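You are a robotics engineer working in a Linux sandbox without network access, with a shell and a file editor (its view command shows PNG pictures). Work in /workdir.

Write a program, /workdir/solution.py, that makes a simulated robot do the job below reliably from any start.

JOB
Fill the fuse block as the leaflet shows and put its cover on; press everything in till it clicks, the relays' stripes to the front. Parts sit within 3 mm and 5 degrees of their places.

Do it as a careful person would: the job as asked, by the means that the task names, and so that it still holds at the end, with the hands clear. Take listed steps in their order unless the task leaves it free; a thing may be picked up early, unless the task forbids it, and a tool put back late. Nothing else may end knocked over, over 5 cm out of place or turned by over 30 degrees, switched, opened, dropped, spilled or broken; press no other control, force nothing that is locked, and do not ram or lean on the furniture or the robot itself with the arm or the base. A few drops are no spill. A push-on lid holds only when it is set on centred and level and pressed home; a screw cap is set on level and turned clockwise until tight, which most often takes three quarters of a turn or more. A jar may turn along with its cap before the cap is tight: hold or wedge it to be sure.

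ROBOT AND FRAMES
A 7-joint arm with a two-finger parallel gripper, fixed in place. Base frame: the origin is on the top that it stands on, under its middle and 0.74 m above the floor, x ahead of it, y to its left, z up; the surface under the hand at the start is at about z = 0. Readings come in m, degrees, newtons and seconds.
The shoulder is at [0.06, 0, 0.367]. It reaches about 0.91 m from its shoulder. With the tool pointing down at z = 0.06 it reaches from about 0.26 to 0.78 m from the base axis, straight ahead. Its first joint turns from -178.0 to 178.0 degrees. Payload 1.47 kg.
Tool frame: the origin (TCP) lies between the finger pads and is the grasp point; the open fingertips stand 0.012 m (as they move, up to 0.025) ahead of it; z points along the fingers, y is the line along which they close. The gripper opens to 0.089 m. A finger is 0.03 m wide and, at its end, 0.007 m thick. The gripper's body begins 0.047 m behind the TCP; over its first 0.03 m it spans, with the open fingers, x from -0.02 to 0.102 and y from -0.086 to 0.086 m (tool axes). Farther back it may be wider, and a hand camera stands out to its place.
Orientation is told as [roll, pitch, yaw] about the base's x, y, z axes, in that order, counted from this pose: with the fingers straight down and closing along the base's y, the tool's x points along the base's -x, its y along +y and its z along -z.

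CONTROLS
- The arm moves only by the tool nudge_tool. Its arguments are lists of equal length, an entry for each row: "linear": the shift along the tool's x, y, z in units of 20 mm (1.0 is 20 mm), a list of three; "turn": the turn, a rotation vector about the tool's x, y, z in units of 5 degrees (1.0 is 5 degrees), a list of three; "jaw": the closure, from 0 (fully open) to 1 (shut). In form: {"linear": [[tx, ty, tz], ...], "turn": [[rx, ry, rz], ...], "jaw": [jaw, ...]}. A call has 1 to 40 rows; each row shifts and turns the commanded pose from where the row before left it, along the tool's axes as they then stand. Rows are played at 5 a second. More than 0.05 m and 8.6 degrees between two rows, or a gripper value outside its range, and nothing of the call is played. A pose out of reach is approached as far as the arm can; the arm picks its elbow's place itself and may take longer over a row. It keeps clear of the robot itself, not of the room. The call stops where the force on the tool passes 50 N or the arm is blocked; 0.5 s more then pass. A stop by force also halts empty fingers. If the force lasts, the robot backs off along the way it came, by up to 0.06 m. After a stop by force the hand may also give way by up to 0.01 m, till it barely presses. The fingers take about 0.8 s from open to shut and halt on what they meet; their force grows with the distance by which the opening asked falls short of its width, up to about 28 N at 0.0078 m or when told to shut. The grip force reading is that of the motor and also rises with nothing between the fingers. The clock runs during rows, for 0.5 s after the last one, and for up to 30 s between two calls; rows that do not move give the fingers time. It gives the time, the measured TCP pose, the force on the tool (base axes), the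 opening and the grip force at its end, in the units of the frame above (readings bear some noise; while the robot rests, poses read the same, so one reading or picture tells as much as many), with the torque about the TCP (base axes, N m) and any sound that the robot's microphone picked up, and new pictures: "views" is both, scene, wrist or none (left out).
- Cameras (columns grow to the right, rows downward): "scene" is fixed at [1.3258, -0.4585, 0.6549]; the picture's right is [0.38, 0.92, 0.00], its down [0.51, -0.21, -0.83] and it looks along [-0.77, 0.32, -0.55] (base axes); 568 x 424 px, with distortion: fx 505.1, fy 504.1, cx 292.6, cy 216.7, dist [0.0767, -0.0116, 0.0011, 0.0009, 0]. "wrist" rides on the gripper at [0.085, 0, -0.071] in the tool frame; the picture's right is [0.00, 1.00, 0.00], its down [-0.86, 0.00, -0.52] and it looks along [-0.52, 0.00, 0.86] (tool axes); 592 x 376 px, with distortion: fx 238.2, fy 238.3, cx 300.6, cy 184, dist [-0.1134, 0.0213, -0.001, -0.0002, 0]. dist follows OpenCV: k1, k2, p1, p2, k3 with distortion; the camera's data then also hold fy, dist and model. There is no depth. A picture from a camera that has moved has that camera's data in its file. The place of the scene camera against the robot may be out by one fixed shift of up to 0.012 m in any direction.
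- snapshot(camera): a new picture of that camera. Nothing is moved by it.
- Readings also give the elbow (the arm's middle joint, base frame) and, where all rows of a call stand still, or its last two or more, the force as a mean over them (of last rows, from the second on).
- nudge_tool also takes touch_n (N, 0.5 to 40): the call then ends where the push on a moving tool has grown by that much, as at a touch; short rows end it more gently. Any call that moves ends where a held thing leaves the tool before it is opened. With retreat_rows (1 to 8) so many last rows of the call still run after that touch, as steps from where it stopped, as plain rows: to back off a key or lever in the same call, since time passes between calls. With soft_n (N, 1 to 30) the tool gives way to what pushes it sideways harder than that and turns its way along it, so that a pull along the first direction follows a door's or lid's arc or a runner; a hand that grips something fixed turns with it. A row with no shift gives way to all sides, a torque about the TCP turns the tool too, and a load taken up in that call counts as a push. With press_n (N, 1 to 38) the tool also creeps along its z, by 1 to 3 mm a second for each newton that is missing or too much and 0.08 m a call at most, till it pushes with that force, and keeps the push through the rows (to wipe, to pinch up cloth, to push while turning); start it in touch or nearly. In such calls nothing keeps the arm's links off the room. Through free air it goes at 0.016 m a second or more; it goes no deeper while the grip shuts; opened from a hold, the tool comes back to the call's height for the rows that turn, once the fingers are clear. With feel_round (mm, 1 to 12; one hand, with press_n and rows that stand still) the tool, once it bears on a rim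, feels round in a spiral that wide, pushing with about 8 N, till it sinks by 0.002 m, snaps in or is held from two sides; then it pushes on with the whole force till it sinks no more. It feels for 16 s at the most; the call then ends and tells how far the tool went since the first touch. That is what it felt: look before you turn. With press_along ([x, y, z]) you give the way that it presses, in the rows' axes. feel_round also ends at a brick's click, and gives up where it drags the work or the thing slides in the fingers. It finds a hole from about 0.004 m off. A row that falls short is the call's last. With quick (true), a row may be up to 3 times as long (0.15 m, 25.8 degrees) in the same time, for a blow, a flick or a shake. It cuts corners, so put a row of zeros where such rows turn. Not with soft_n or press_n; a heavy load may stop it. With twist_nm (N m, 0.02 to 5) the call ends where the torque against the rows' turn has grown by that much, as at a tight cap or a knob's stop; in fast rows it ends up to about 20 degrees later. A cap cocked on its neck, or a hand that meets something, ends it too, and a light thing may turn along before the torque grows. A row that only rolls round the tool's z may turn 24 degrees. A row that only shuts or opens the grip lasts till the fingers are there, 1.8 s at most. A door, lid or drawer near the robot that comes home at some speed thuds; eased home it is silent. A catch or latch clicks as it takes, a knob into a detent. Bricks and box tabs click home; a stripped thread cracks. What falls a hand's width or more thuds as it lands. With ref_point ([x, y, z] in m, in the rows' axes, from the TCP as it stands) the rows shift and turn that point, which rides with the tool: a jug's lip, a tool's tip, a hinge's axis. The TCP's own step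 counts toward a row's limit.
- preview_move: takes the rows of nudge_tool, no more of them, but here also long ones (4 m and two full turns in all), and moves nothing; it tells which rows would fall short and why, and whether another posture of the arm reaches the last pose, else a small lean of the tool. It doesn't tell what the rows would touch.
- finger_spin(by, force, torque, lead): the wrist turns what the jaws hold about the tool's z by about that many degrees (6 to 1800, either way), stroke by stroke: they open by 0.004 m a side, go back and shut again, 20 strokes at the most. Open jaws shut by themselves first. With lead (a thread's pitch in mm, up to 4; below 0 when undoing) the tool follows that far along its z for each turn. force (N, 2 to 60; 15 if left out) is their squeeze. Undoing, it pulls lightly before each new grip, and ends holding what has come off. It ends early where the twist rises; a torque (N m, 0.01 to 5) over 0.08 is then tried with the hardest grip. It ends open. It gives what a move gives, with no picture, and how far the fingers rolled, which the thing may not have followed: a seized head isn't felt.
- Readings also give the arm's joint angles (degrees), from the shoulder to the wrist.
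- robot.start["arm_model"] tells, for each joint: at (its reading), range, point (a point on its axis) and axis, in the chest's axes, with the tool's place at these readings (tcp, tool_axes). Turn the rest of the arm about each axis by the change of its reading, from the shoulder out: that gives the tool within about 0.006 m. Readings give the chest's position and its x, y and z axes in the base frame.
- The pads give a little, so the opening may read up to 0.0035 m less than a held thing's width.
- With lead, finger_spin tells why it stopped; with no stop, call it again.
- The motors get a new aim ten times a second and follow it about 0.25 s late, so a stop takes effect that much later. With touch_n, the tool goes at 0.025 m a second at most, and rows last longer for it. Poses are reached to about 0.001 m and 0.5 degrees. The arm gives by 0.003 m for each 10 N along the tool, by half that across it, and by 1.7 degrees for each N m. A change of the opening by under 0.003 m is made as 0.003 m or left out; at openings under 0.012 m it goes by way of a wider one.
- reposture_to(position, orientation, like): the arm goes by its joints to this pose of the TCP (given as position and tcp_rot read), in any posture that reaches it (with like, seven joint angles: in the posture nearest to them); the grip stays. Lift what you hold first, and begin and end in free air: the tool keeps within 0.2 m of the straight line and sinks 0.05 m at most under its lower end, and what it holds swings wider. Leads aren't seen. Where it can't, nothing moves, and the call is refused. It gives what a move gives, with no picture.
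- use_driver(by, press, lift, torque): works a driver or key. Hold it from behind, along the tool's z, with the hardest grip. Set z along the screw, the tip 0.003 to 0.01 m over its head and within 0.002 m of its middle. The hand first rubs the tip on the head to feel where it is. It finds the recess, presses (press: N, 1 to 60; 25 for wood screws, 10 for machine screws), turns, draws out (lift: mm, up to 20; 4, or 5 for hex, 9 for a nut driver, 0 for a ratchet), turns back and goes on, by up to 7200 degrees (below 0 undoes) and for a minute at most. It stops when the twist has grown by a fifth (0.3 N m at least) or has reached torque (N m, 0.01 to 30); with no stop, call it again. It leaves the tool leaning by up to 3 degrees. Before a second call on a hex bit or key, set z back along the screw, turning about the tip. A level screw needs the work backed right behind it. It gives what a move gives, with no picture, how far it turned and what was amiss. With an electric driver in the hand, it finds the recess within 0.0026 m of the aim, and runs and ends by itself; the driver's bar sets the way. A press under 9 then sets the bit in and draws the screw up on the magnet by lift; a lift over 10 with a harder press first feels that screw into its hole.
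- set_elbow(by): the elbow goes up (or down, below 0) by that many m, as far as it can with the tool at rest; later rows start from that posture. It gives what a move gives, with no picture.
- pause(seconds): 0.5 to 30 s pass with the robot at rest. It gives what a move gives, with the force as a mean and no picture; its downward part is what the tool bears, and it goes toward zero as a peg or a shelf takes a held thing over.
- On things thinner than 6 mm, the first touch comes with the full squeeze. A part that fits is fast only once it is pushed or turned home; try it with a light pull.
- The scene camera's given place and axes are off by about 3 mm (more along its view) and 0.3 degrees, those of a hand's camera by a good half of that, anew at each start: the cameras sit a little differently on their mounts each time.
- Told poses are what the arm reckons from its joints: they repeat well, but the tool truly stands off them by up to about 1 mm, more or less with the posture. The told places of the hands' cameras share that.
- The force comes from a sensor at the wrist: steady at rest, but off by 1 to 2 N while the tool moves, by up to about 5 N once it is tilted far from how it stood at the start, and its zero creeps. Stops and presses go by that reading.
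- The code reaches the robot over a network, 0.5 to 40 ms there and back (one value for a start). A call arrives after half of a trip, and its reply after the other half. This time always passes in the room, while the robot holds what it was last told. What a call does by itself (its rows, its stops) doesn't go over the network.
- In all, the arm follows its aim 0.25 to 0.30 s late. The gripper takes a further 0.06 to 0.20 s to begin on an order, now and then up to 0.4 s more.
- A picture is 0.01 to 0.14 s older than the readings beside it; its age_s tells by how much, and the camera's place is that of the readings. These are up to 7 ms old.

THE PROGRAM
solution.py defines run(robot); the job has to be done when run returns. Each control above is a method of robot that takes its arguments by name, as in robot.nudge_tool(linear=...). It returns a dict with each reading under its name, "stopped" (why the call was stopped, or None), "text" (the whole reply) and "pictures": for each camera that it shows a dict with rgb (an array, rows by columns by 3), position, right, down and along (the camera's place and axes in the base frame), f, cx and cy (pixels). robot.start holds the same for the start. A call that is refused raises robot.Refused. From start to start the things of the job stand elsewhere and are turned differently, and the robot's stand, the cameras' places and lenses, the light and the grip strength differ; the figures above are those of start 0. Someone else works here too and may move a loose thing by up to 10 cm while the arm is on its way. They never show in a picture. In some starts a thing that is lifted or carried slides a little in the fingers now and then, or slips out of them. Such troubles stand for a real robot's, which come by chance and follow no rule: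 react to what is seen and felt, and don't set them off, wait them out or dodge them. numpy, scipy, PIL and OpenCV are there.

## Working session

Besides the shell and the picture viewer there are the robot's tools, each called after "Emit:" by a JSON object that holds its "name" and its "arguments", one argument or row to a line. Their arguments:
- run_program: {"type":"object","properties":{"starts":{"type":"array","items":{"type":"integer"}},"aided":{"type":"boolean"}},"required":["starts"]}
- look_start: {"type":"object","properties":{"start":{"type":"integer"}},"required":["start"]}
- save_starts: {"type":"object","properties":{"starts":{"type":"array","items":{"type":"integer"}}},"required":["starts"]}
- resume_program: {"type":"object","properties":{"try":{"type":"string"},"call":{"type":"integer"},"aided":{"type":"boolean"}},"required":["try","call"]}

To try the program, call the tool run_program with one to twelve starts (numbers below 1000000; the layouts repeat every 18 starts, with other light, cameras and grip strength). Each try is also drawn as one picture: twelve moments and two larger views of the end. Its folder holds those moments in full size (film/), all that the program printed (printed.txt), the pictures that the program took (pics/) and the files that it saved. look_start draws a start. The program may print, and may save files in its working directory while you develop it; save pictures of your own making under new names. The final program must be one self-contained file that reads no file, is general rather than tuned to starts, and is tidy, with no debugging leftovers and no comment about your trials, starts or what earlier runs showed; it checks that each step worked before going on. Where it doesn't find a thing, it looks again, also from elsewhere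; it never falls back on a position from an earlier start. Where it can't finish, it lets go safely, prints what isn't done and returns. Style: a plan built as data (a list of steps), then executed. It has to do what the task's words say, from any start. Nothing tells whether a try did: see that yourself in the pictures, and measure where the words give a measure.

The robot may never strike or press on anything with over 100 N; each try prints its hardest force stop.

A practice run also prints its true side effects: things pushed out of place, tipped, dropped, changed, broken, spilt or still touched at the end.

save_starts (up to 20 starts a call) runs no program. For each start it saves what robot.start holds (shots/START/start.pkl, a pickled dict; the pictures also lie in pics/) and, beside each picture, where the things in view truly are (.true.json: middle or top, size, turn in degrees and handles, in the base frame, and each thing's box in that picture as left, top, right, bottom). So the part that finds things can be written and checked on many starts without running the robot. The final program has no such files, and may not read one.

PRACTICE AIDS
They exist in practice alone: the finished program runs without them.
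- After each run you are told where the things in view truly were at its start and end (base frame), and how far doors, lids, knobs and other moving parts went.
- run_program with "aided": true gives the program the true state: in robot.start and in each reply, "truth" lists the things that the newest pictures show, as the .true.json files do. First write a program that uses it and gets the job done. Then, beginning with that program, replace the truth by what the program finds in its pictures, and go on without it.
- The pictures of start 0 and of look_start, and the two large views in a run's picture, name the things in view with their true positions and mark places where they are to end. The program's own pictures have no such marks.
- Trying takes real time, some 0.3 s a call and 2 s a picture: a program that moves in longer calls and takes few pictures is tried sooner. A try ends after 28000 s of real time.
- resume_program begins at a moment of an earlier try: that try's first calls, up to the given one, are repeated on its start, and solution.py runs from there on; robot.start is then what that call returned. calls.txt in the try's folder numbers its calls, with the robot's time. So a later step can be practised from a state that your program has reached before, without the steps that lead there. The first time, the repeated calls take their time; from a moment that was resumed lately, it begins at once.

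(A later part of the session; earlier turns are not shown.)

View /workdir/v/a.png

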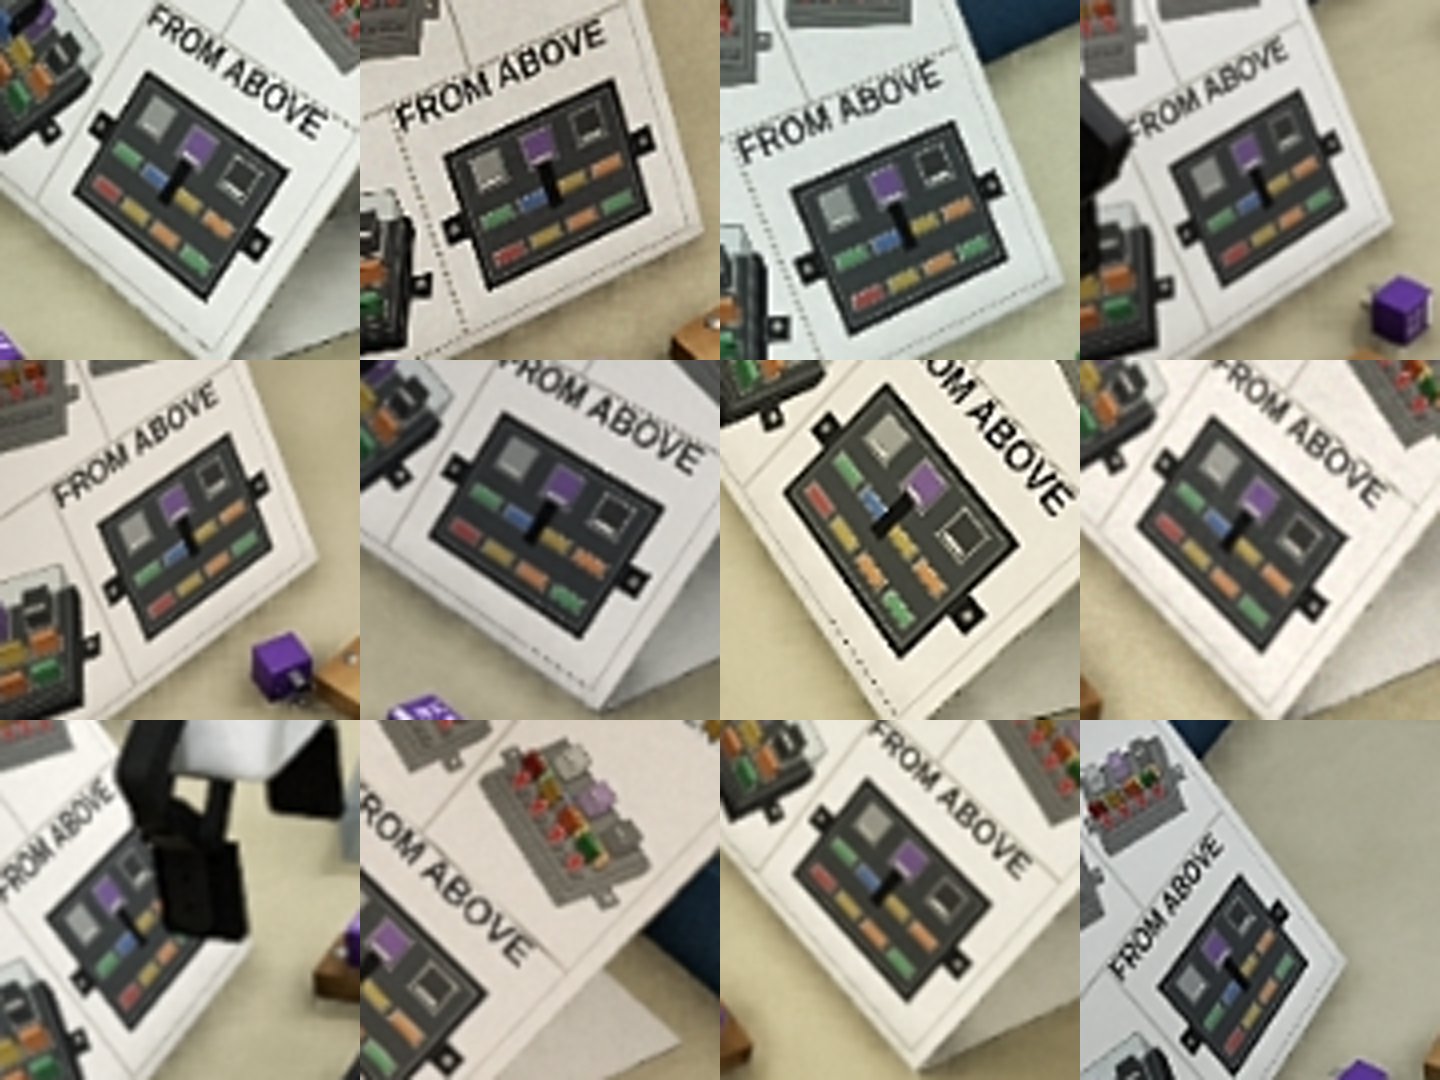

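```bash
cd /workdir; ls -R runs; python3 -c "
import cv2, numpy as np
a=cv2.imread('runs/002_start10/pics/000_scene.png');b=cv2.imread('runs/002_start10/pics/000_wrist.png')
print(a.shape,b.shape)
cv2.imwrite('v/a.png',cv2.resize(a,None,fx=2.2,fy=2.2,interpolation=cv2.INTER_CUBIC))
import pickle
for i in range(18):
    d=pickle.load(open(f'shots/{i}/start.pkl','rb'))
    w=d['pictures']['wrist']; s=d['pictures']['scene']
    from scipy.spatial.transform import Rotation as R
    Rt=R.from_euler('xyz',d['tcp_rot'],degrees=True).as_matrix()@np.diag([-1,1,-1.])
    print(i,np.round(Rt.T@(w['position']-d['position']),4),np.round(Rt.T@w['along'],3),np.round(Rt.T@w['right'],3),w['f'],w['cx'],w['cy'],w['dist'],w['rgb'].shape,s['f'],s['rgb'].shape, d['joint angles'])
"
```

```text
runs:
002_start10

runs/002_start10:
pics

runs/002_start10/pics:
000_scene.json
000_scene.png
000_wrist.json
000_wrist.png
(424, 568, 3) (376, 592, 3)
0 [ 0.0849 -0.0002 -0.0706] [-0.517 -0.001  0.856] [-0.002  1.     0.001] 238.2 300.6 184.0 [-0.1134  0.0213 -0.001  -0.0002  0.    ] (376, 592, 3) 505.1 (424, 568, 3) [-66.0, -6.2, 2.8, 130.3, 0.4, 56.0, 116.6]
1 [ 0.0858 -0.0005 -0.0703] [-0.518  0.001  0.856] [ 0.001  1.    -0.   ] 238.2 300.6 184.0 [-0.1134  0.0213 -0.001  -0.0002  0.    ] (376, 592, 3) 568.4 (424, 568, 3) [35.0, 4.2, 6.9, 114.3, -0.6, 61.5, -137.9]
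2 [ 0.0853  0.0005 -0.0703] [-0.518 -0.     0.855] [0.001 1.    0.   ] 238.2 300.6 184.0 [-0.1134  0.0213 -0.001  -0.0002  0.    ] (376, 592, 3) 568.4 (424, 568, 3) [99.5, -29.7, -69.1, 126.8, -30.0, 67.8, -134.5]
3 [ 0.0849  0.0008 -0.0705] [-0.517  0.     0.856] [-0.     1.    -0.001] 238.2 300.6 184.0 [-0.1134  0.0213 -0.001  -0.0002  0.    ] (376, 592, 3) 525.0 (424, 568, 3) [94.5, -28.5, -67.8, 132.1, -29.7, 62.9, -136.2]
4 [ 0.0842 -0.0001 -0.0706] [-0.517  0.001  0.856] [-0.001  1.    -0.001] 238.2 300.6 184.0 [-0.1134  0.0213 -0.001  -0.0002  0.    ] (376, 592, 3) 460.0 (424, 568, 3) [-46.3, -19.2, 18.3, 132.9, 6.6, 65.6, 148.4]
5 [ 0.0857 -0.     -0.0704] [-0.518 -0.003  0.856] [-0.002  1.     0.002] 238.2 300.6 184.0 [-0.1134  0.0213 -0.001  -0.0002  0.    ] (376, 592, 3) 568.4 (424, 568, 3) [77.6, -58.5, -56.0, 136.2, -45.2, 87.3, -137.4]
6 [ 0.085   0.0008 -0.0705] [-0.518 -0.     0.855] [0.    1.    0.001] 238.2 300.6 184.0 [-0.1134  0.0213 -0.001  -0.0002  0.    ] (376, 592, 3) 497.3 (424, 568, 3) [-75.8, -0.9, 1.3, 122.0, 0.1, 58.9, 105.5]
7 [ 0.0859 -0.0005 -0.0706] [-0.518  0.001  0.856] [ 0.001  1.    -0.   ] 238.2 300.6 184.0 [-0.1134  0.0213 -0.001  -0.0002  0.    ] (376, 592, 3) 477.5 (424, 568, 3) [-54.7, -6.4, 2.8, 131.7, 0.4, 54.6, 127.9]
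8 [ 0.0844 -0.0002 -0.0704] [-0.517 -0.     0.856] [-0.  1.  0.] 238.2 300.6 184.0 [-0.1134  0.0213 -0.001  -0.0002  0.    ] (376, 592, 3) 422.4 (424, 568, 3) [71.9, -31.0, -67.1, 131.9, -31.6, 65.0, -157.3]
9 [ 0.0844 -0.0009 -0.0708] [-0.517 -0.002  0.856] [-0.001  1.     0.001] 238.2 300.6 184.0 [-0.1134  0.0213 -0.001  -0.0002  0.    ] (376, 592, 3) 500.4 (424, 568, 3) [3.8, 8.2, 24.2, 121.8, -4.2, 50.8, -149.2]
10 [ 0.0859  0.0003 -0.0701] [-0.518  0.001  0.856] [ 0.002  1.    -0.   ] 238.2 300.6 184.0 [-0.1134  0.0213 -0.001  -0.0002  0.    ] (376, 592, 3) 568.4 (424, 568, 3) [40.3, -10.8, -3.3, 125.2, -0.7, 65.6, -142.6]
11 [ 0.0856  0.0001 -0.0704] [-0.516 -0.002  0.857] [-0.001  1.     0.002] 238.2 300.6 184.0 [-0.1134  0.0213 -0.001  -0.0002  0.    ] (376, 592, 3) 568.4 (424, 568, 3) [87.1, -4.2, 6.2, 127.3, 0.5, 56.8, -87.0]
12 [ 0.0854 -0.0006 -0.0703] [-0.517  0.001  0.856] [ 0.     1.    -0.001] 238.2 300.6 184.0 [-0.1134  0.0213 -0.001  -0.0002  0.    ] (376, 592, 3) 406.5 (424, 568, 3) [-86.3, 10.7, -3.5, 100.6, 0.7, 68.7, 90.0]
13 [ 0.0846 -0.0004 -0.0703] [-0.519  0.     0.855] [-0.     1.    -0.001] 238.2 300.6 184.0 [-0.1134  0.0213 -0.001  -0.0002  0.    ] (376, 592, 3) 511.8 (424, 568, 3) [74.1, -33.1, -69.0, 132.3, -34.2, 65.2, -155.5]
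14 [ 0.0856  0.0003 -0.0705] [-0.517  0.     0.856] [0.001 1.    0.   ] 238.2 300.6 184.0 [-0.1134  0.0213 -0.001  -0.0002  0.    ] (376, 592, 3) 422.5 (424, 568, 3) [-52.7, -31.3, 14.9, 143.9, 8.4, 66.8, 136.8]
15 [ 0.0857 -0.0005 -0.0704] [-0.518  0.001  0.855] [ 0.     1.    -0.001] 238.2 300.6 184.0 [-0.1134  0.0213 -0.001  -0.0002  0.    ] (376, 592, 3) 464.5 (424, 568, 3) [-51.9, 5.2, 21.7, 118.7, -2.4, 56.5, 150.9]
16 [ 0.0852 -0.0008 -0.0705] [-0.517 -0.     0.856] [0. 1. 0.] 238.2 300.6 184.0 [-0.1134  0.0213 -0.001  -0.0002  0.    ] (376, 592, 3) 568.4 (424, 568, 3) [-36.6, -4.5, 8.0, 119.1, 0.7, 65.4, 151.1]
17 [ 0.0846  0.0006 -0.0706] [-0.516  0.     0.857] [-0.002  1.    -0.002] 238.2 300.6 184.0 [-0.1134  0.0213 -0.001  -0.0002  0.    ] (376, 592, 3) 512.3 (424, 568, 3) [60.8, 0.5, 5.7, 123.3, -0.2, 56.0, -113.7]
```

View /workdir/v/a.png

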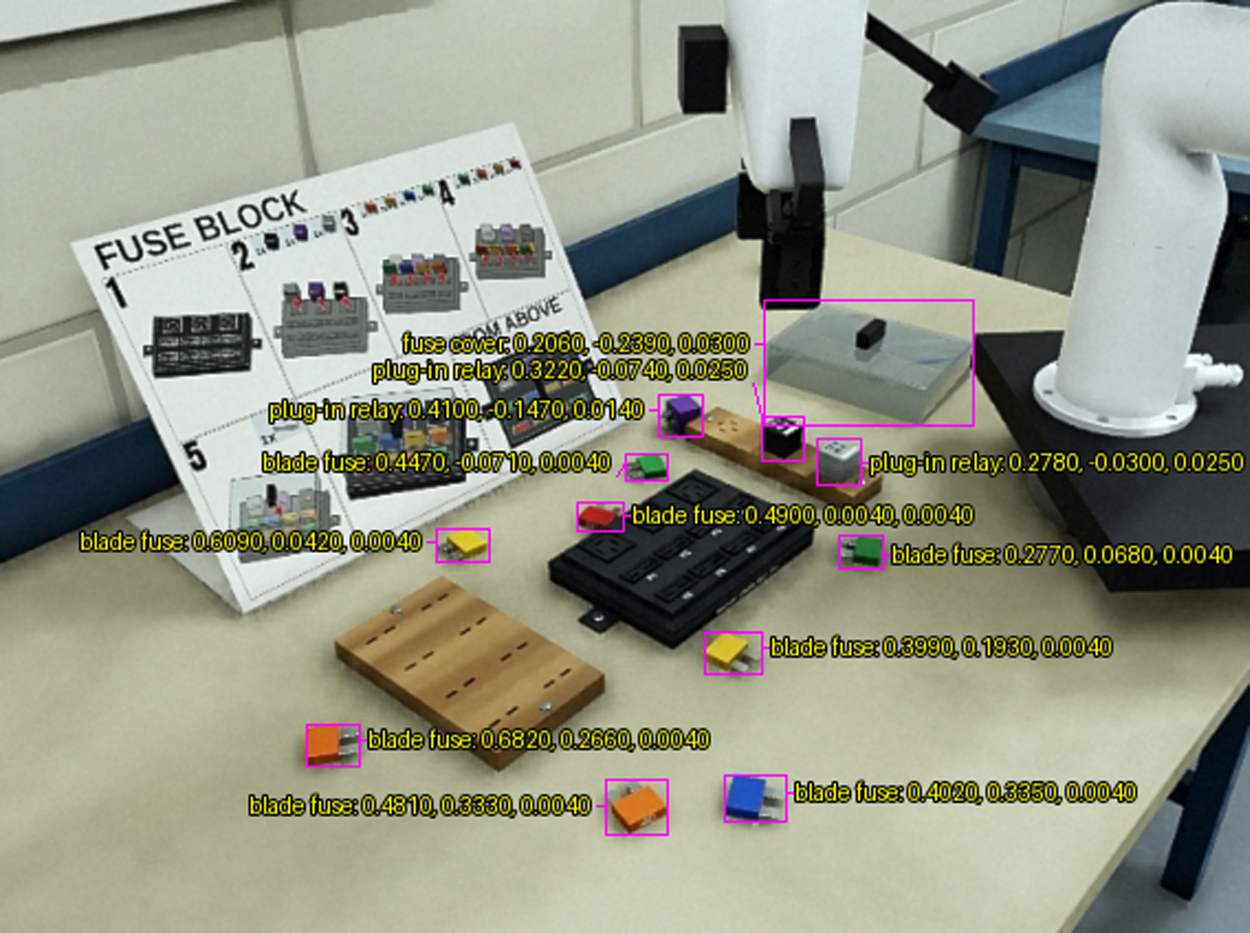

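```bash
mkdir -p /workdir/dev && cd /workdir && cat > dev/xlib.py <<'EOF'
import numpy as np, pickle, math, time
from scipy.spatial.transform import Rotation as Rot
R0=np.diag([-1.,1,-1])
def Rof(rpy): return Rot.from_euler('xyz',rpy,degrees=True).as_matrix()@R0
def rpy(R): return Rot.from_matrix(R@R0).as_euler('xyz',degrees=True)
def tool(yaw,tilt=0.):
    """yaw: heading the camera looks along; tilt>0: fingers lean toward that heading (camera low)"""
    return Rot.from_euler('z',yaw,degrees=True).as_matrix()@Rot.from_euler('y',-tilt,degrees=True).as_matrix()@R0
class X:
    def __init__(s,robot):
        s.r=robot; s.log=[]; s.take('start',{},robot.start); s.jaw=0.
    def take(s,name,args,rep):
        s.log.append((name,args,dict(rep)))
        if 'position' in rep:
            s.last=rep; s.p=np.array(rep['position']); s.R=Rof(rep['tcp_rot'])
        return rep
    def call(s,name,**k):
        try: return s.take(name,k,getattr(s.r,name)(**k))
        except s.r.Refused as e:
            print('REFUSED',name,e); return None
    def rows(s,p,R,step=0.045,ang=8.,p0=None,R0_=None):
        p0=s.p if p0 is None else p0; Ra=s.R if R0_ is None else R0_
        rv=Rot.from_matrix(Ra.T@R).as_rotvec()
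        n=max(1,int(np.ceil(max(np.linalg.norm(p-p0)/step,np.degrees(np.linalg.norm(rv))/ang))))
        L=[];T=[]
        for i in range(n):
            Ri=Ra@Rot.from_rotvec(rv*i/n).as_matrix()
            L.append((Ri.T@(p-p0)/n/0.02).tolist()); T.append((np.degrees(rv)/n/5).tolist())
        return L,T
    def go(s,p,R=None,step=0.045,ang=8.,rest=1,**k):
        p=np.array(p,float); R=s.R if R is None else R
        L,T=s.rows(p,R,step,ang)
        L+=[[0,0,0]]*rest;T+=[[0,0,0]]*rest
        rep=s.call('nudge_tool',linear=L,turn=T,jaw=[s.jaw]*len(L),**k)
        if rep: print('go',np.round(p,4),'err mm',np.round((s.p-p)*1e3,1),'deg',np.round(np.degrees(Rot.from_matrix(R.T@s.R).as_rotvec()),2),rep['stopped'],rep['joint angles'],'F',rep['ft_force'],'t',rep['t'])
        return rep
    def grip(s,j,n=1,**k):
        s.jaw=j
        rep=s.call('nudge_tool',linear=[[0,0,0]]*n,turn=[[0,0,0]]*n,jaw=[j]*n,**k)
        print('grip',j,rep['gripper_width'],rep['grip_force'],rep['position'],rep['ft_force']); return rep
    def save(s): pickle.dump(s.log,open('log.pkl','wb'))
EOF
cat > dev/e1.py <<'EOF'
def run(robot):
    x=X(robot)
    try:
        B=np.array([0.46,-0.085,0])
        def look(c,h,yaw,tilt,views='wrist'):
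            R=tool(yaw,tilt)
            al=R@np.array([-0.517,0,0.856]); cam=np.array(c)-al*h
            p=cam-R@np.array([0.085,0,-0.0705])
            return x.go(p,R,views=views,rest=2)
        r=look(B,0.36,0,-15,'both'); print(r['text'])
        r=look(B,0.36,-90,-15,'both')
        r=look(B+[0,0,.02],0.17,-90,-25)
        r=look(B+[0,0,.02],0.16,-45,-10)
        r=look(B+[0,0,.02],0.16,0,0,'both')
        r=look(B+[0,0,.02],0.16,-135,0)
        r=look([0.62,-0.10,.02],0.16,-90,-10)
        r=look([0.62,-0.10,.02],0.16,0,0)
        r=look([0.27,-0.08,.02],0.17,-90,-10)
        r=look([0.46,-0.22,0],0.14,-90,-10)
        r=look([0.46,-0.22,0],0.14,0,0)
        x.go([0.5,-0.25,0.15],tool(0,0))
        for j in (0.3,0.6,0.8,1.0):
            x.grip(j,views='both')
        print(x.call('preview_move',linear=[[-30,0,0]],turn=[[0,0,0]],jaw=[0]))
        print(x.call('snapshot',camera='wrist').keys())
        print(x.call('pause',seconds=1)['text'])
    finally: x.save()
EOF
cat dev/xlib.py dev/e1.py > solution.py
```

```text
(no output)
```

Emit:
{"name": "run_program", "arguments": {
  "starts": [7],
  "aided": true
}}

```text
start 7: the program ran to its end; ended at 32 s after 19 calls; force stops 0; side effects: none; picture: runs/003_start7/film.png
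truly, at the start (base frame, m): blade fuse middle [0.499, 0.017, 0.004], turned -114.0 degrees; blade fuse middle [0.325, -0.127, 0.004], turned 89.0 degrees; blade fuse middle [0.336, -0.34, 0.004], turned 71.0 degrees; blade fuse middle [0.461, -0.221, 0.004], turned -179.0 degrees; blade fuse middle [0.239, -0.296, 0.004], turned -27.0 degrees; blade fuse middle [0.536, -0.243, 0.004], turned -77.0 degrees; blade fuse middle [0.36, -0.244, 0.004], turned 85.0 degrees; blade fuse middle [0.155, -0.141, 0.004], turned -16.0 degrees; plug-in relay middle [0.625, -0.132, 0.025], turned 0.0 degrees; plug-in relay middle [0.625, -0.008, 0.025], turned 0.0 degrees; plug-in relay middle [0.625, -0.07, 0.025], turned 0.0 degrees; fuse cover middle [0.788, -0.232, 0.03], turned 103.0 degrees
truly, at the end (base frame, m): blade fuse middle [0.499, 0.017, 0.004], turned -114.0 degrees; blade fuse middle [0.325, -0.127, 0.004], turned 89.0 degrees; blade fuse middle [0.336, -0.34, 0.004], turned 71.0 degrees; blade fuse middle [0.461, -0.221, 0.004], turned -179.0 degrees; blade fuse middle [0.239, -0.296, 0.004], turned -27.0 degrees; blade fuse middle [0.536, -0.243, 0.004], turned -77.0 degrees; blade fuse middle [0.36, -0.244, 0.004], turned 85.0 degrees; plug-in relay middle [0.625, -0.132, 0.025], turned 0.0 degrees; plug-in relay middle [0.625, -0.008, 0.025], turned 0.0 degrees; plug-in relay middle [0.625, -0.07, 0.025], turned 0.0 degrees; fuse cover middle [0.788, -0.232, 0.03], turned 103.0 degrees
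.4993, -0.2497, 0.1502] [0.1, 0.0, 0.2]
{'stopped': None, 'text': 'would fall short: row 1 (row 1: joint 1 at its end (1 is at the shoulder); short by 0.378 m and 0.0 degrees; no clear posture reaches the last pose from here)', 'would fall short': 'row 1 (row 1: joint 1 at its end (1 is at the shoulder); short by 0.378 m and 0.0 degrees; no clear posture reaches the last pose from here)', 'truth': [{'name': 'blade fuse', 'centre': [0.499, 0.017, 0.004], 'size': [0.029, 0.009, 0.034], 'yaw': -114.0, 'tilt': 90, 'foot_top_z': [0.0, 0.009]}, {'name': 'blade fuse', 'centre': [0.325, -0.127, 0.004], 'size': [0.029, 0.009, 0.034], 'yaw': 89.0, 'tilt': 90, 'foot_top_z': [0.0, 0.009]}, {'name': 'blade fuse', 'centre': [0.336, -0.34, 0.004], 'size': [0.029, 0.009, 0.034], 'yaw': 71.0, 'tilt': 90, 'foot_top_z': [0.0, 0.009]}, {'name': 'blade fuse', 'centre': [0.461, -0.221, 0.004], 'size': [0.029, 0.009, 0.034], 'yaw': -179.0, 'tilt': 90, 'foot_top_z': [0.0, 0.009]}, {'name': 'blade fuse', 'centre': [0.239, -0.296, 0.004], 'size': [0.029, 0.009, 0.034], 'yaw': -27.0, 'tilt': 90, 'foot_top_z': [0.0, 0.009]}, {'name': 'blade fuse', 'centre': [0.536, -0.243, 0.004], 'size': [0.029, 0.009, 0.034], 'yaw': -77.0, 'tilt': 90, 'foot_top_z': [0.0, 0.009]}, {'name': 'blade fuse', 'centre': [0.36, -0.244, 0.004], 'size': [0.029, 0.009, 0.034], 'yaw': 85.0, 'tilt': 90, 'foot_top_z': [0.0, 0.009]}, {'name': 'plug-in relay', 'centre': [0.625, -0.132, 0.025], 'size': [0.028, 0.028, 0.036], 'yaw': 0.0, 'tilt': 0, 'foot_top_z': [0.007, 0.043]}, {'name': 'plug-in relay', 'centre': [0.625, -0.008, 0.025], 'size': [0.028, 0.028, 0.036], 'yaw': 0.0, 'tilt': 0, 'foot_top_z': [0.007, 0.043]}, {'name': 'plug-in relay', 'centre': [0.625, -0.07, 0.025], 'size': [0.028, 0.028, 0.036], 'yaw': 0.0, 'tilt': 0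, 'foot_top_z': [0.007, 0.043]}, {'name': 'fuse cover', 'centre': [0.788, -0.232, 0.03], 'size': [0.176, 0.124, 0.06], 'yaw': 103.0, 'tilt': 0, 'foot_top_z': [0.0, 0.06]}], 'pictures': {}}
dict_keys(['stopped', 'text', 'taken', 'truth', 'pictures'])
t: 32.2
position: [0.4994, -0.2497, 0.1502]
tcp_rot: [-0.1, 0.0, 0.1]
ft_force: [0.0, 0.0, 0.2]
mean force: [0.0, 0.02, 0.07]
torque: [0.0, -0.01, 0.0]
gripper_width: 0.0
grip_force: 22.8
joint angles: [-142.0, -79.6, 91.5, 113.9, 81.1, 84.3, 104.6]
elbow: [0.3201, 0.1361, 0.418]
chest position: [-0.0, -0.0001, 0.3671]
chest axes: [[1.0, 0.0, 0.0], [0.0, 1.0, 0.0], [0.0, 0.0, 1.0]]
hardest press of base, trunk or arm so far: 50 N
stops so far: 1
```

```bash
cd /workdir/runs/003_start7; ls . pics film; head -c 3500 printed.txt; cat calls.txt | cut -c1-200
```

```text
.:
calls.txt
film
film.png
log.pkl
pics
printed.txt
solution.py

film:
00_0s.png
01_2s.png
02_7s.png
03_12s.png
04_17s.png
05_25s.png
06_25s.png
07_27s.png
08_29s.png
09_30s.png
10_31s.png
11_32s.png

pics:
000_scene.json
000_scene.png
000_wrist.json
000_wrist.png
001_scene.json
001_scene.png
001_wrist.json
001_wrist.png
002_scene.json
002_scene.png
002_wrist.json
002_wrist.png
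003_wrist.json
003_wrist.png
004_wrist.json
004_wrist.png
005_scene.json
005_scene.png
005_wrist.json
005_wrist.png
006_wrist.json
006_wrist.png
007_wrist.json
007_wrist.png
008_wrist.json
008_wrist.png
010_wrist.json
010_wrist.png
011_wrist.json
011_wrist.png
012_wrist.json
012_wrist.png
015_scene.json
015_scene.png
015_wrist.json
015_wrist.png
016_scene.json
016_scene.png
016_wrist.json
016_wrist.png
017_scene.json
017_scene.png
017_wrist.json
017_wrist.png
018_scene.json
018_scene.png
018_wrist.json
018_wrist.png
020_wrist.json
020_wrist.png
go [ 0.4238 -0.085   0.2557] err mm [-0.1  0.2  0.5] deg [-0.05 -0.2   0.19] None [-36.4, -2.1, 24.7, 129.5, -2.3, 66.9, 169.6] F [0.3, -0.1, -0.1] t 2.2
t: 2.2
position: [0.4237, -0.0848, 0.2562]
tcp_rot: [0.0, 14.8, -0.2]
ft_force: [0.3, -0.1, -0.1]
mean force: [0.42, 0.61, -0.18]
torque: [0.02, 0.04, 0.0]
gripper_width: 0.0888
grip_force: 0.1
joint angles: [-36.4, -2.1, 24.7, 129.5, -2.3, 66.9, 169.6]
elbow: [0.103, -0.0042, 0.6622]
joints allow a turn about the tool's z of: [0.0, -340.0]
chest position: [-0.0, -0.0001, 0.3671]
chest axes: [[1.0, 0.0, 0.0], [0.0, 1.0, 0.0], [0.0, 0.0, 1.0]]
go [ 0.46   -0.0488  0.2557] err mm [-10.2 -10.3  -0.2] deg [  6.13  -0.14 -22.22] None [-137.3, -113.8, 51.7, 122.4, 91.1, 148.8, 175.5] F [-0.2, -0.1, -0.3] t 6.8
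go [ 0.46   -0.1141  0.0892] err mm [-11.2  55.5 165.4] deg [  7.97  -9.88 -21.63] None [-137.1, -113.9, 51.9, 122.7, 91.1, 148.9, 175.3] F [0.1, 0.1, 0.0] t 7.6
go [ 0.4697 -0.0947  0.0851] err mm [-0.7 -0.4 -1.2] deg [ 0.2  0.4 -0. ] None [-121.4, -103.0, 88.5, 123.8, 96.2, 108.1, 159.8] F [0.3, 0.1, 0.0] t 9.3
go [ 0.4623 -0.085   0.0865] err mm [-0.1  0.3  0.9] deg [ 0.2 -0.4  0. ] None [-109.4, -95.6, 93.7, 134.2, 96.8, 90.9, 116.3] F [0.0, 0.1, 0.1] t 11.5
go [ 0.4584 -0.0866  0.0865] err mm [ 3.1  1.7 -0.8] deg [-9.00e-02  7.00e-02 -7.55e+01] None [-110.0, -90.8, 95.3, 134.0, 94.5, 86.7, 175.3] F [0.0, -0.1, -0.1] t 13.7
go [ 0.62   -0.1138  0.0851] err mm [-157.3   27.9    1.5] deg [  2.55  -9.74 -30.23] None [-111.1, -84.4, 97.3, 133.7, 91.1, 80.9, 175.2] F [0.1, 0.0, 0.0] t 14.5
go [ 0.6223 -0.1     0.0865] err mm [-0.1  0.2 -0.6] deg [-0.1 -0.1 -0.1] None [-133.8, -87.1, 97.3, 97.6, 88.1, 82.4, 128.7] F [0.0, 0.1, 0.1] t 17.1
go [ 0.27   -0.0902  0.0944] err mm [ 87.3 -18.5  -3.1] deg [  1.91  -2.4  -21.68] stopped in row 11: the arm was blocked (upper arm on something outside); the commanded pose is now the measured one [-111.3, -80.4, 95.5, 149.0, 89.6, 86.4, 168.5] F [0.2, -0.1, 0.1] t 20.5
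go [ 0.46   -0.241   0.0464] err mm [-49.8  64.7  22.3] deg [  0.79  -1.   -10.76] None [-132.1, -78.8, 100.8, 132.9, 89.2, 83.5, 175.3] F [0.1, 0.0, -0.1] t 21.7
go [ 0.4726 -0.22    0.0493] err mm [-0.6 -0.1  0.1] deg [ 0.1  0.2 -0. ] None [-136.9, -85.4, 102.8, 120.8, 92.5, 76.6, 102.5] F [0.1, 0.2, 0.1] t 24.7
go [ 0.5  -0.25  0.15] err mm [-0.6  0.2  0.5] deg [ 0.1 -0.  -0.1] None [-142.1, -79.6, 91.5, 113.9, 81.1, 84.3, 104.6] F [0.0, 0.0, 0.1] t 26.1
grip 0.3 0.062 0.1 [0.4993, -0.2497, 0.1504] [0.0, 0.0, 0.0]
grip 0.6 0.036 0.0 [0.4993, -0.2498, 0.1503] [-0.1, 0.0, 0.1]
grip 0.8 0.0179 0.0 [0.4993, -0.2498, 0.1503] [0.0, 0.1, 0.2]
grip 1.0 0.0 22.4 [0.4993, -0.2497, 0.1502] [0.1, 0.0, 0.2]
{'stopped': None, 'text': 'would fall short: row 1 (row 1: joint 1 at its end (1 is at the shoulder); short by 0.378 m and 0.0 degrees; no clear posture reaches the last pose from here)', 'would fall short': 'row 1 (row 1: joint 1 at its end (1 is at the shoulder); short by 0.378 m and 0.0 degrees; no clear posture reaches the last pose from here)', 'truth': [{'name': 'blade fuse', 'centre': [0.499, 0.017, 0.004], 'size': [0.029, 0.009, 0.034], 'yaw': -114.0, 'tilt': 90, 'foot_top_z': [0.0, 0.009]}, {'name': 'blade fuse', 'centre': [0.325, -0.127, 0.004], 'size': [0.029, 0.009, 0.034], 'yaw': 89.0, 'tilt': 90, 'foot_top_z': [0.0, 0.009]}, {'name': 'blade fuse', 'centre': [0.336, -0.34, 0.004], 'size': [0.029, 0.009, 0.034], 'yaw': 71.0, 'tilt': 90, 'foot_top_z': [0.0, 0.009]}, {'name': 'blade1 2.2 s nudge_tool
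2 6.8 s nudge_tool
3 7.6 s nudge_tool
4 9.3 s nudge_tool
5 11.5 s nudge_tool
6 13.7 s nudge_tool
7 14.5 s nudge_tool
8 17.1 s nudge_tool
9 20.5 s nudge_tool
10 21.7 s nudge_tool
11 24.7 s nudge_tool
12 26.1 s nudge_tool
13 27.4 s nudge_tool
14 28.6 s nudge_tool
15 29.6 s nudge_tool
16 30.6 s nudge_tool
17 30.7 s preview_move
18 30.7 s snapshot
19 32.2 s pause
```

View /workdir/runs/003_start7/film.png

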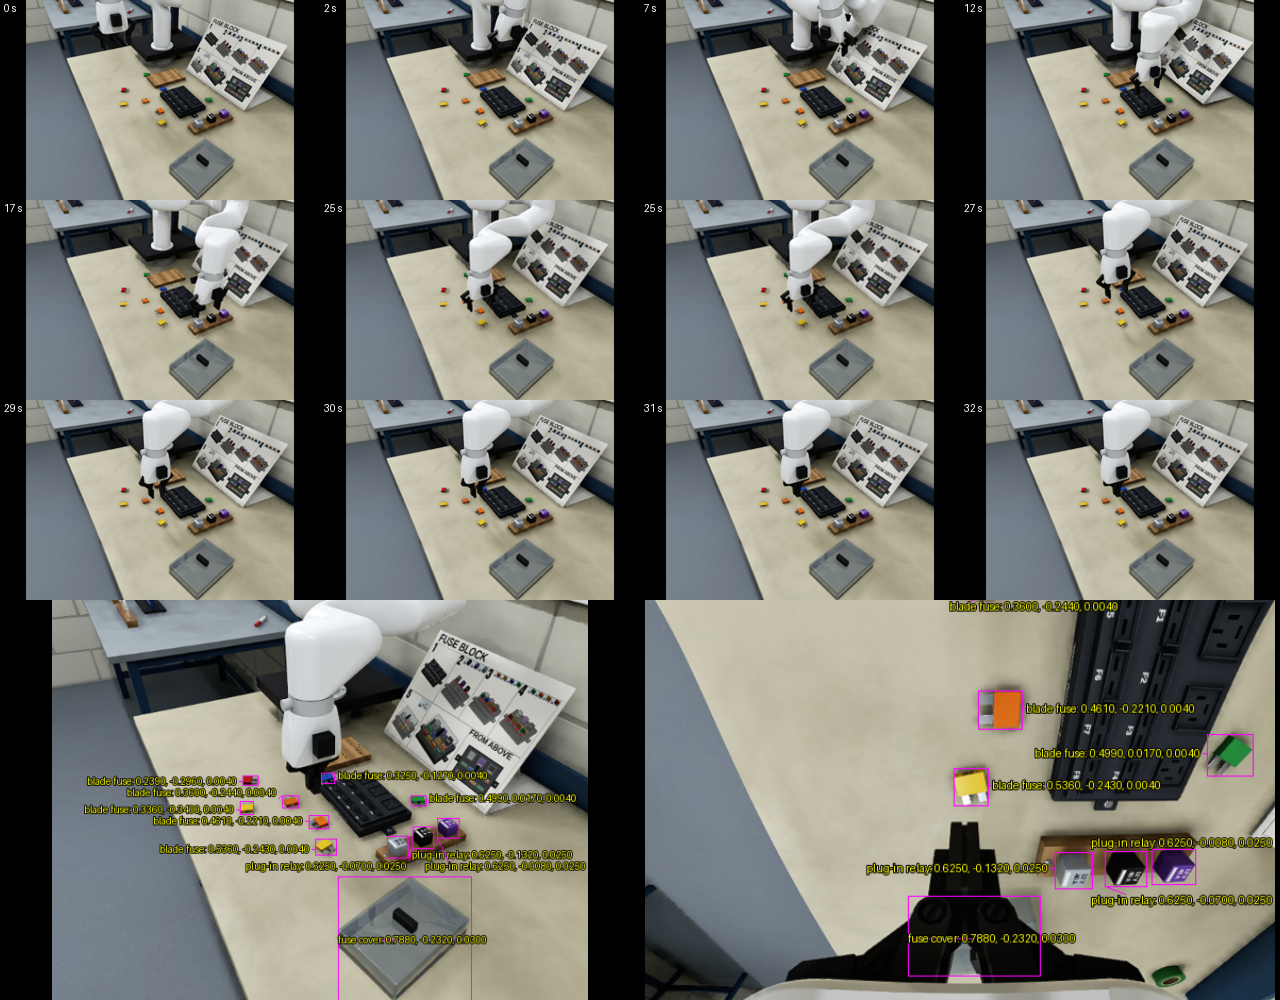

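```bash
cd /workdir; cat > dev/mont.py <<'EOF'
import sys,cv2,numpy as np
# mont.py out cols scale files...
out,cols,sc=sys.argv[1],int(sys.argv[2]),float(sys.argv[3])
ims=[]
for f in sys.argv[4:]:
    crop=None
    if ':' in f: f,c=f.split(':'); crop=list(map(int,c.split(',')))
    im=cv2.imread(f)
    if crop: im=im[crop[1]:crop[3],crop[0]:crop[2]]
    im=cv2.resize(im,None,fx=sc,fy=sc,interpolation=cv2.INTER_CUBIC if sc>=1 else cv2.INTER_AREA)
    cv2.putText(im,f.split('/')[-1][:-4],(3,12),0,0.4,(0,0,255),1)
    ims.append(im)
h=max(i.shape[0] for i in ims);w=max(i.shape[1] for i in ims)
ims=[cv2.copyMakeBorder(i,0,h-i.shape[0],0,w-i.shape[1],0) for i in ims]
while len(ims)%cols: ims.append(np.zeros_like(ims[0]))
cv2.imwrite(out,np.vstack([np.hstack(ims[i:i+cols]) for i in range(0,len(ims),cols)]))
EOF
P=runs/003_start7/pics; python3 dev/mont.py v/a.png 2 1.4 $P/001_wrist.png $P/004_wrist.png $P/005_wrist.png $P/006_wrist.png $P/008_wrist.png $P/012_wrist.png
```

```text
(no output)
```

View /workdir/v/a.png

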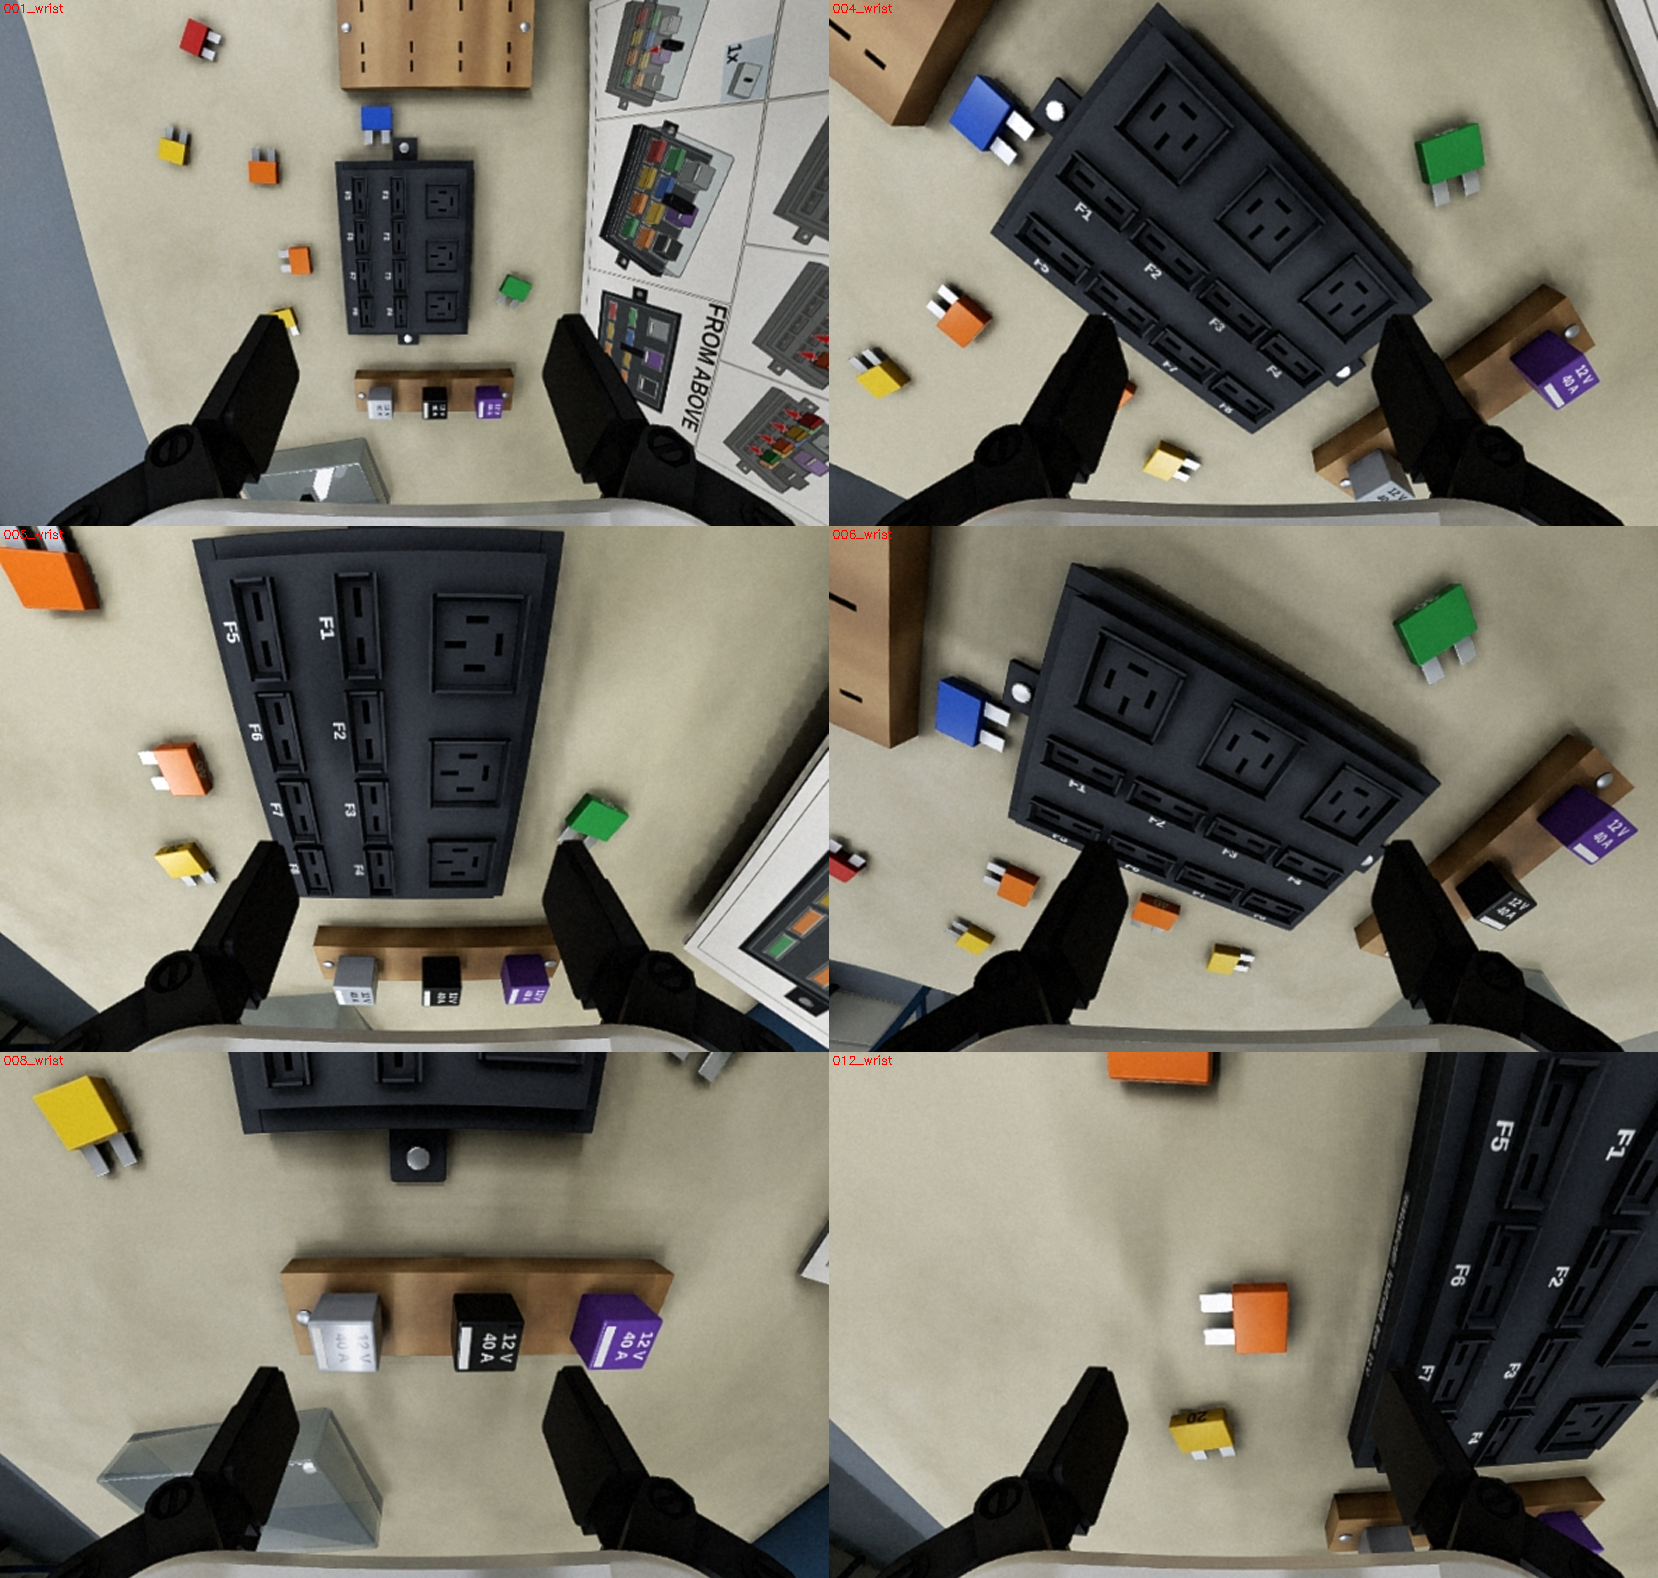

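```bash
cd /workdir; cat > dev/k1.py <<'EOF'
import pickle,numpy as np,sys
sys.path.insert(0,'dev')
from xlib import *
np.set_printoptions(precision=4,suppress=True,linewidth=150)
def zero(m,ch):
    ax=[np.array(a)/np.linalg.norm(a) for a in m['axis']];pt=[np.array(p)+ch for p in m['point']]
    tcp=np.array(m['tcp'])+ch;T=np.array(m['tool_axes']).T
    for i in range(7):
        R=Rot.from_rotvec(-np.radians(m['at'][i])*ax[i]).as_matrix()
        for j in range(i+1,7): ax[j]=R@ax[j]; pt[j]=R@(pt[j]-pt[i])+pt[i]
        tcp=R@(tcp-pt[i])+pt[i];T=R@T
    return np.array(ax),np.array(pt),tcp,T
for s in (7,2):
    d=pickle.load(open(f'shots/{s}/start.pkl','rb'))
    z=zero(d['arm_model'],np.array(d['chest position']))
    print(np.hstack(z[:2]),z[2],z[3],sep='\n')
def fk(q):
    R=np.eye(3);t=np.zeros(3)
    for a,p,qq in zip(z[0],z[1],q):
        r=Rot.from_rotvec(np.radians(qq)*a).as_matrix()
        t=t+R@(p-r@p);R=R@r
    return R@z[2]+t,R@z[3]
for n,a,r in pickle.load(open('runs/003_start7/log.pkl','rb')):
    if 'joint angles' in r:
        p,R=fk(r['joint angles']); 
        w=r['pictures'].get('wrist'); Rt=Rof(r['tcp_rot'])
        print((p-r['position'])*1e3,np.degrees(Rot.from_matrix(R.T@Rt).as_rotvec()), None if not w else (Rt.T@(w['position']-r['position'])*1e3,Rt.T@w['along'],w['age_s']),r.get('joints allow a turn about the tool\'s z of'))
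EOF
python3 dev/k1.py
```

```text
[[ 0.      0.      1.      0.06   -0.0001  0.3671]
 [ 0.0001  1.      0.      0.06   -0.0001  0.3671]
 [ 0.      0.      1.      0.06   -0.0001  0.6601]
 [ 0.0001  1.      0.      0.1125 -0.0001  0.6602]
 [-0.     -0.      1.      0.035  -0.0001  1.0027]
 [ 0.0001  1.     -0.      0.035  -0.0001  1.0027]
 [-0.     -0.      1.     -0.0411 -0.0001  1.0997]]
[-0.0411 -0.0002  1.2495]
[[-1.     -0.0001 -0.    ]
 [ 0.0001 -1.     -0.    ]
 [-0.     -0.      1.    ]]
[[ 0.      0.      1.      0.0601 -0.0001  0.367 ]
 [ 0.      1.      0.      0.0601 -0.0001  0.367 ]
 [-0.0001  0.      1.      0.06   -0.0001  0.66  ]
 [ 0.0001  1.     -0.      0.1125 -0.0001  0.66  ]
 [-0.0001  0.0001  1.      0.0349  0.      1.0026]
 [ 0.0001  1.     -0.      0.0349  0.      1.0026]
 [ 0.      0.0001  1.     -0.0411 -0.      1.0995]]
[-0.0411  0.      1.2493]
[[-1.     -0.0001  0.    ]
 [ 0.0001 -1.      0.0001]
 [ 0.      0.0001  1.    ]]
[ 0.5257 -0.3521  0.1875] [0.0351 0.0679 0.046 ] (array([ 85.8995,  -0.4731, -70.5993]), array([-0.5175,  0.0009,  0.8557]), 0.033) None
[-0.0009 -0.5528  0.1894] [-0.0491  0.0195 -0.0676] (array([ 86.0017,  -0.0276, -70.2623]), array([-0.5173, -0.001 ,  0.8559]), 0.022) [0.0, -340.0]
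[-0.0349 -0.6203  0.1699] [ 0.0511  0.0849 -0.1204] (array([ 85.2529,  -0.9805, -70.3409]), array([-0.5178,  0.0002,  0.8555]), 0.03) [0.0, -350.0]
[-0.188  -0.3155 -0.031 ] [ 0.033  -0.0262 -0.0004] (array([ 84.9309,  -1.053 , -70.3124]), array([-0.5169,  0.0007,  0.8561]), 0.023) [0.0, -350.0]
[ 0.1135 -0.0548 -0.3388] [-0.069   0.0161 -0.0103] (array([ 85.3078,  -0.3163, -70.3555]), array([-0.5178, -0.0007,  0.8556]), 0.044) [10.0, -330.0]
[-0.0487 -0.4335 -0.139 ] [-0.0309 -0.0549 -0.0127] (array([ 85.8099,  -0.1461, -70.5007]), array([-0.5167,  0.0009,  0.8562]), 0.043) [50.0, -290.0]
[0.3732 0.0952 0.3389] [0.1292 0.066  0.0194] (array([ 85.2967,  -1.0476, -70.5019]), array([-0.5182,  0.0012,  0.8553]), 0.042) [0.0, -350.0]
[-0.5197 -0.3996 -0.3103] [ 0.0213 -0.0301 -0.0489] (array([ 85.4502,  -1.0214, -70.4019]), array([-0.517 ,  0.0009,  0.8559]), 0.035) [0.0, -350.0]
[-0.2598  0.1874 -0.4786] [-0.0727 -0.0939  0.1008] (array([ 86.1772,  -0.1259, -70.7508]), array([-0.5172, -0.0007,  0.8559]), 0.026) [40.0, -300.0]
[-0.445  -0.5343 -0.3228] [-0.0061 -0.0169 -0.1162] (array([ 84.9594,  -0.9752, -70.3191]), array([-0.5172,  0.0005,  0.8559]), 0.036) [0.0, -340.0]
[-0.4321 -0.162  -0.262 ] [-0.0528 -0.0316  0.0227] (array([ 84.7384,  -0.8389, -70.5648]), array([-0.517 ,  0.0008,  0.856 ]), 0.031) [0.0, -350.0]
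[0.652  0.3886 0.2124] [0.0214 0.109  0.0269] (array([ 85.8466,   0.177 , -70.5012]), array([-0.5179, -0.0003,  0.8554]), 0.023) [70.0, -280.0]
[ 0.0618 -0.5933  0.1971] [-0.0371  0.0668 -0.1421] None [70.0, -310.0]
[0.598  0.0739 0.2971] [-0.037   0.067  -0.0421] (array([ 85.8   ,  -0.0731, -70.4   ]), array([-0.5176, -0.0011,  0.8556]), 0.028) [70.0, -310.0]
[0.598  0.1739 0.3971] [-0.037   0.067  -0.0421] (array([ 85.7999,   0.0269, -70.4002]), array([-0.5176, -0.0011,  0.8556]), 0.023) [70.0, -310.0]
[0.598  0.1739 0.3971] [-0.037   0.067  -0.0421] (array([ 85.7999,   0.0269, -70.4002]), array([-0.5176, -0.0012,  0.8556]), 0.027) [70.0, -310.0]
[ 0.3003 -0.1587  0.1606] [-0.0985 -0.0118 -0.0419] (array([ 85.8   ,  -0.0731, -70.4   ]), array([-0.5175, -0.0012,  0.8557]), 0.021) [70.0, -310.0]
[0.498  0.0739 0.4971] [-0.037   0.067  -0.0421] None None
```

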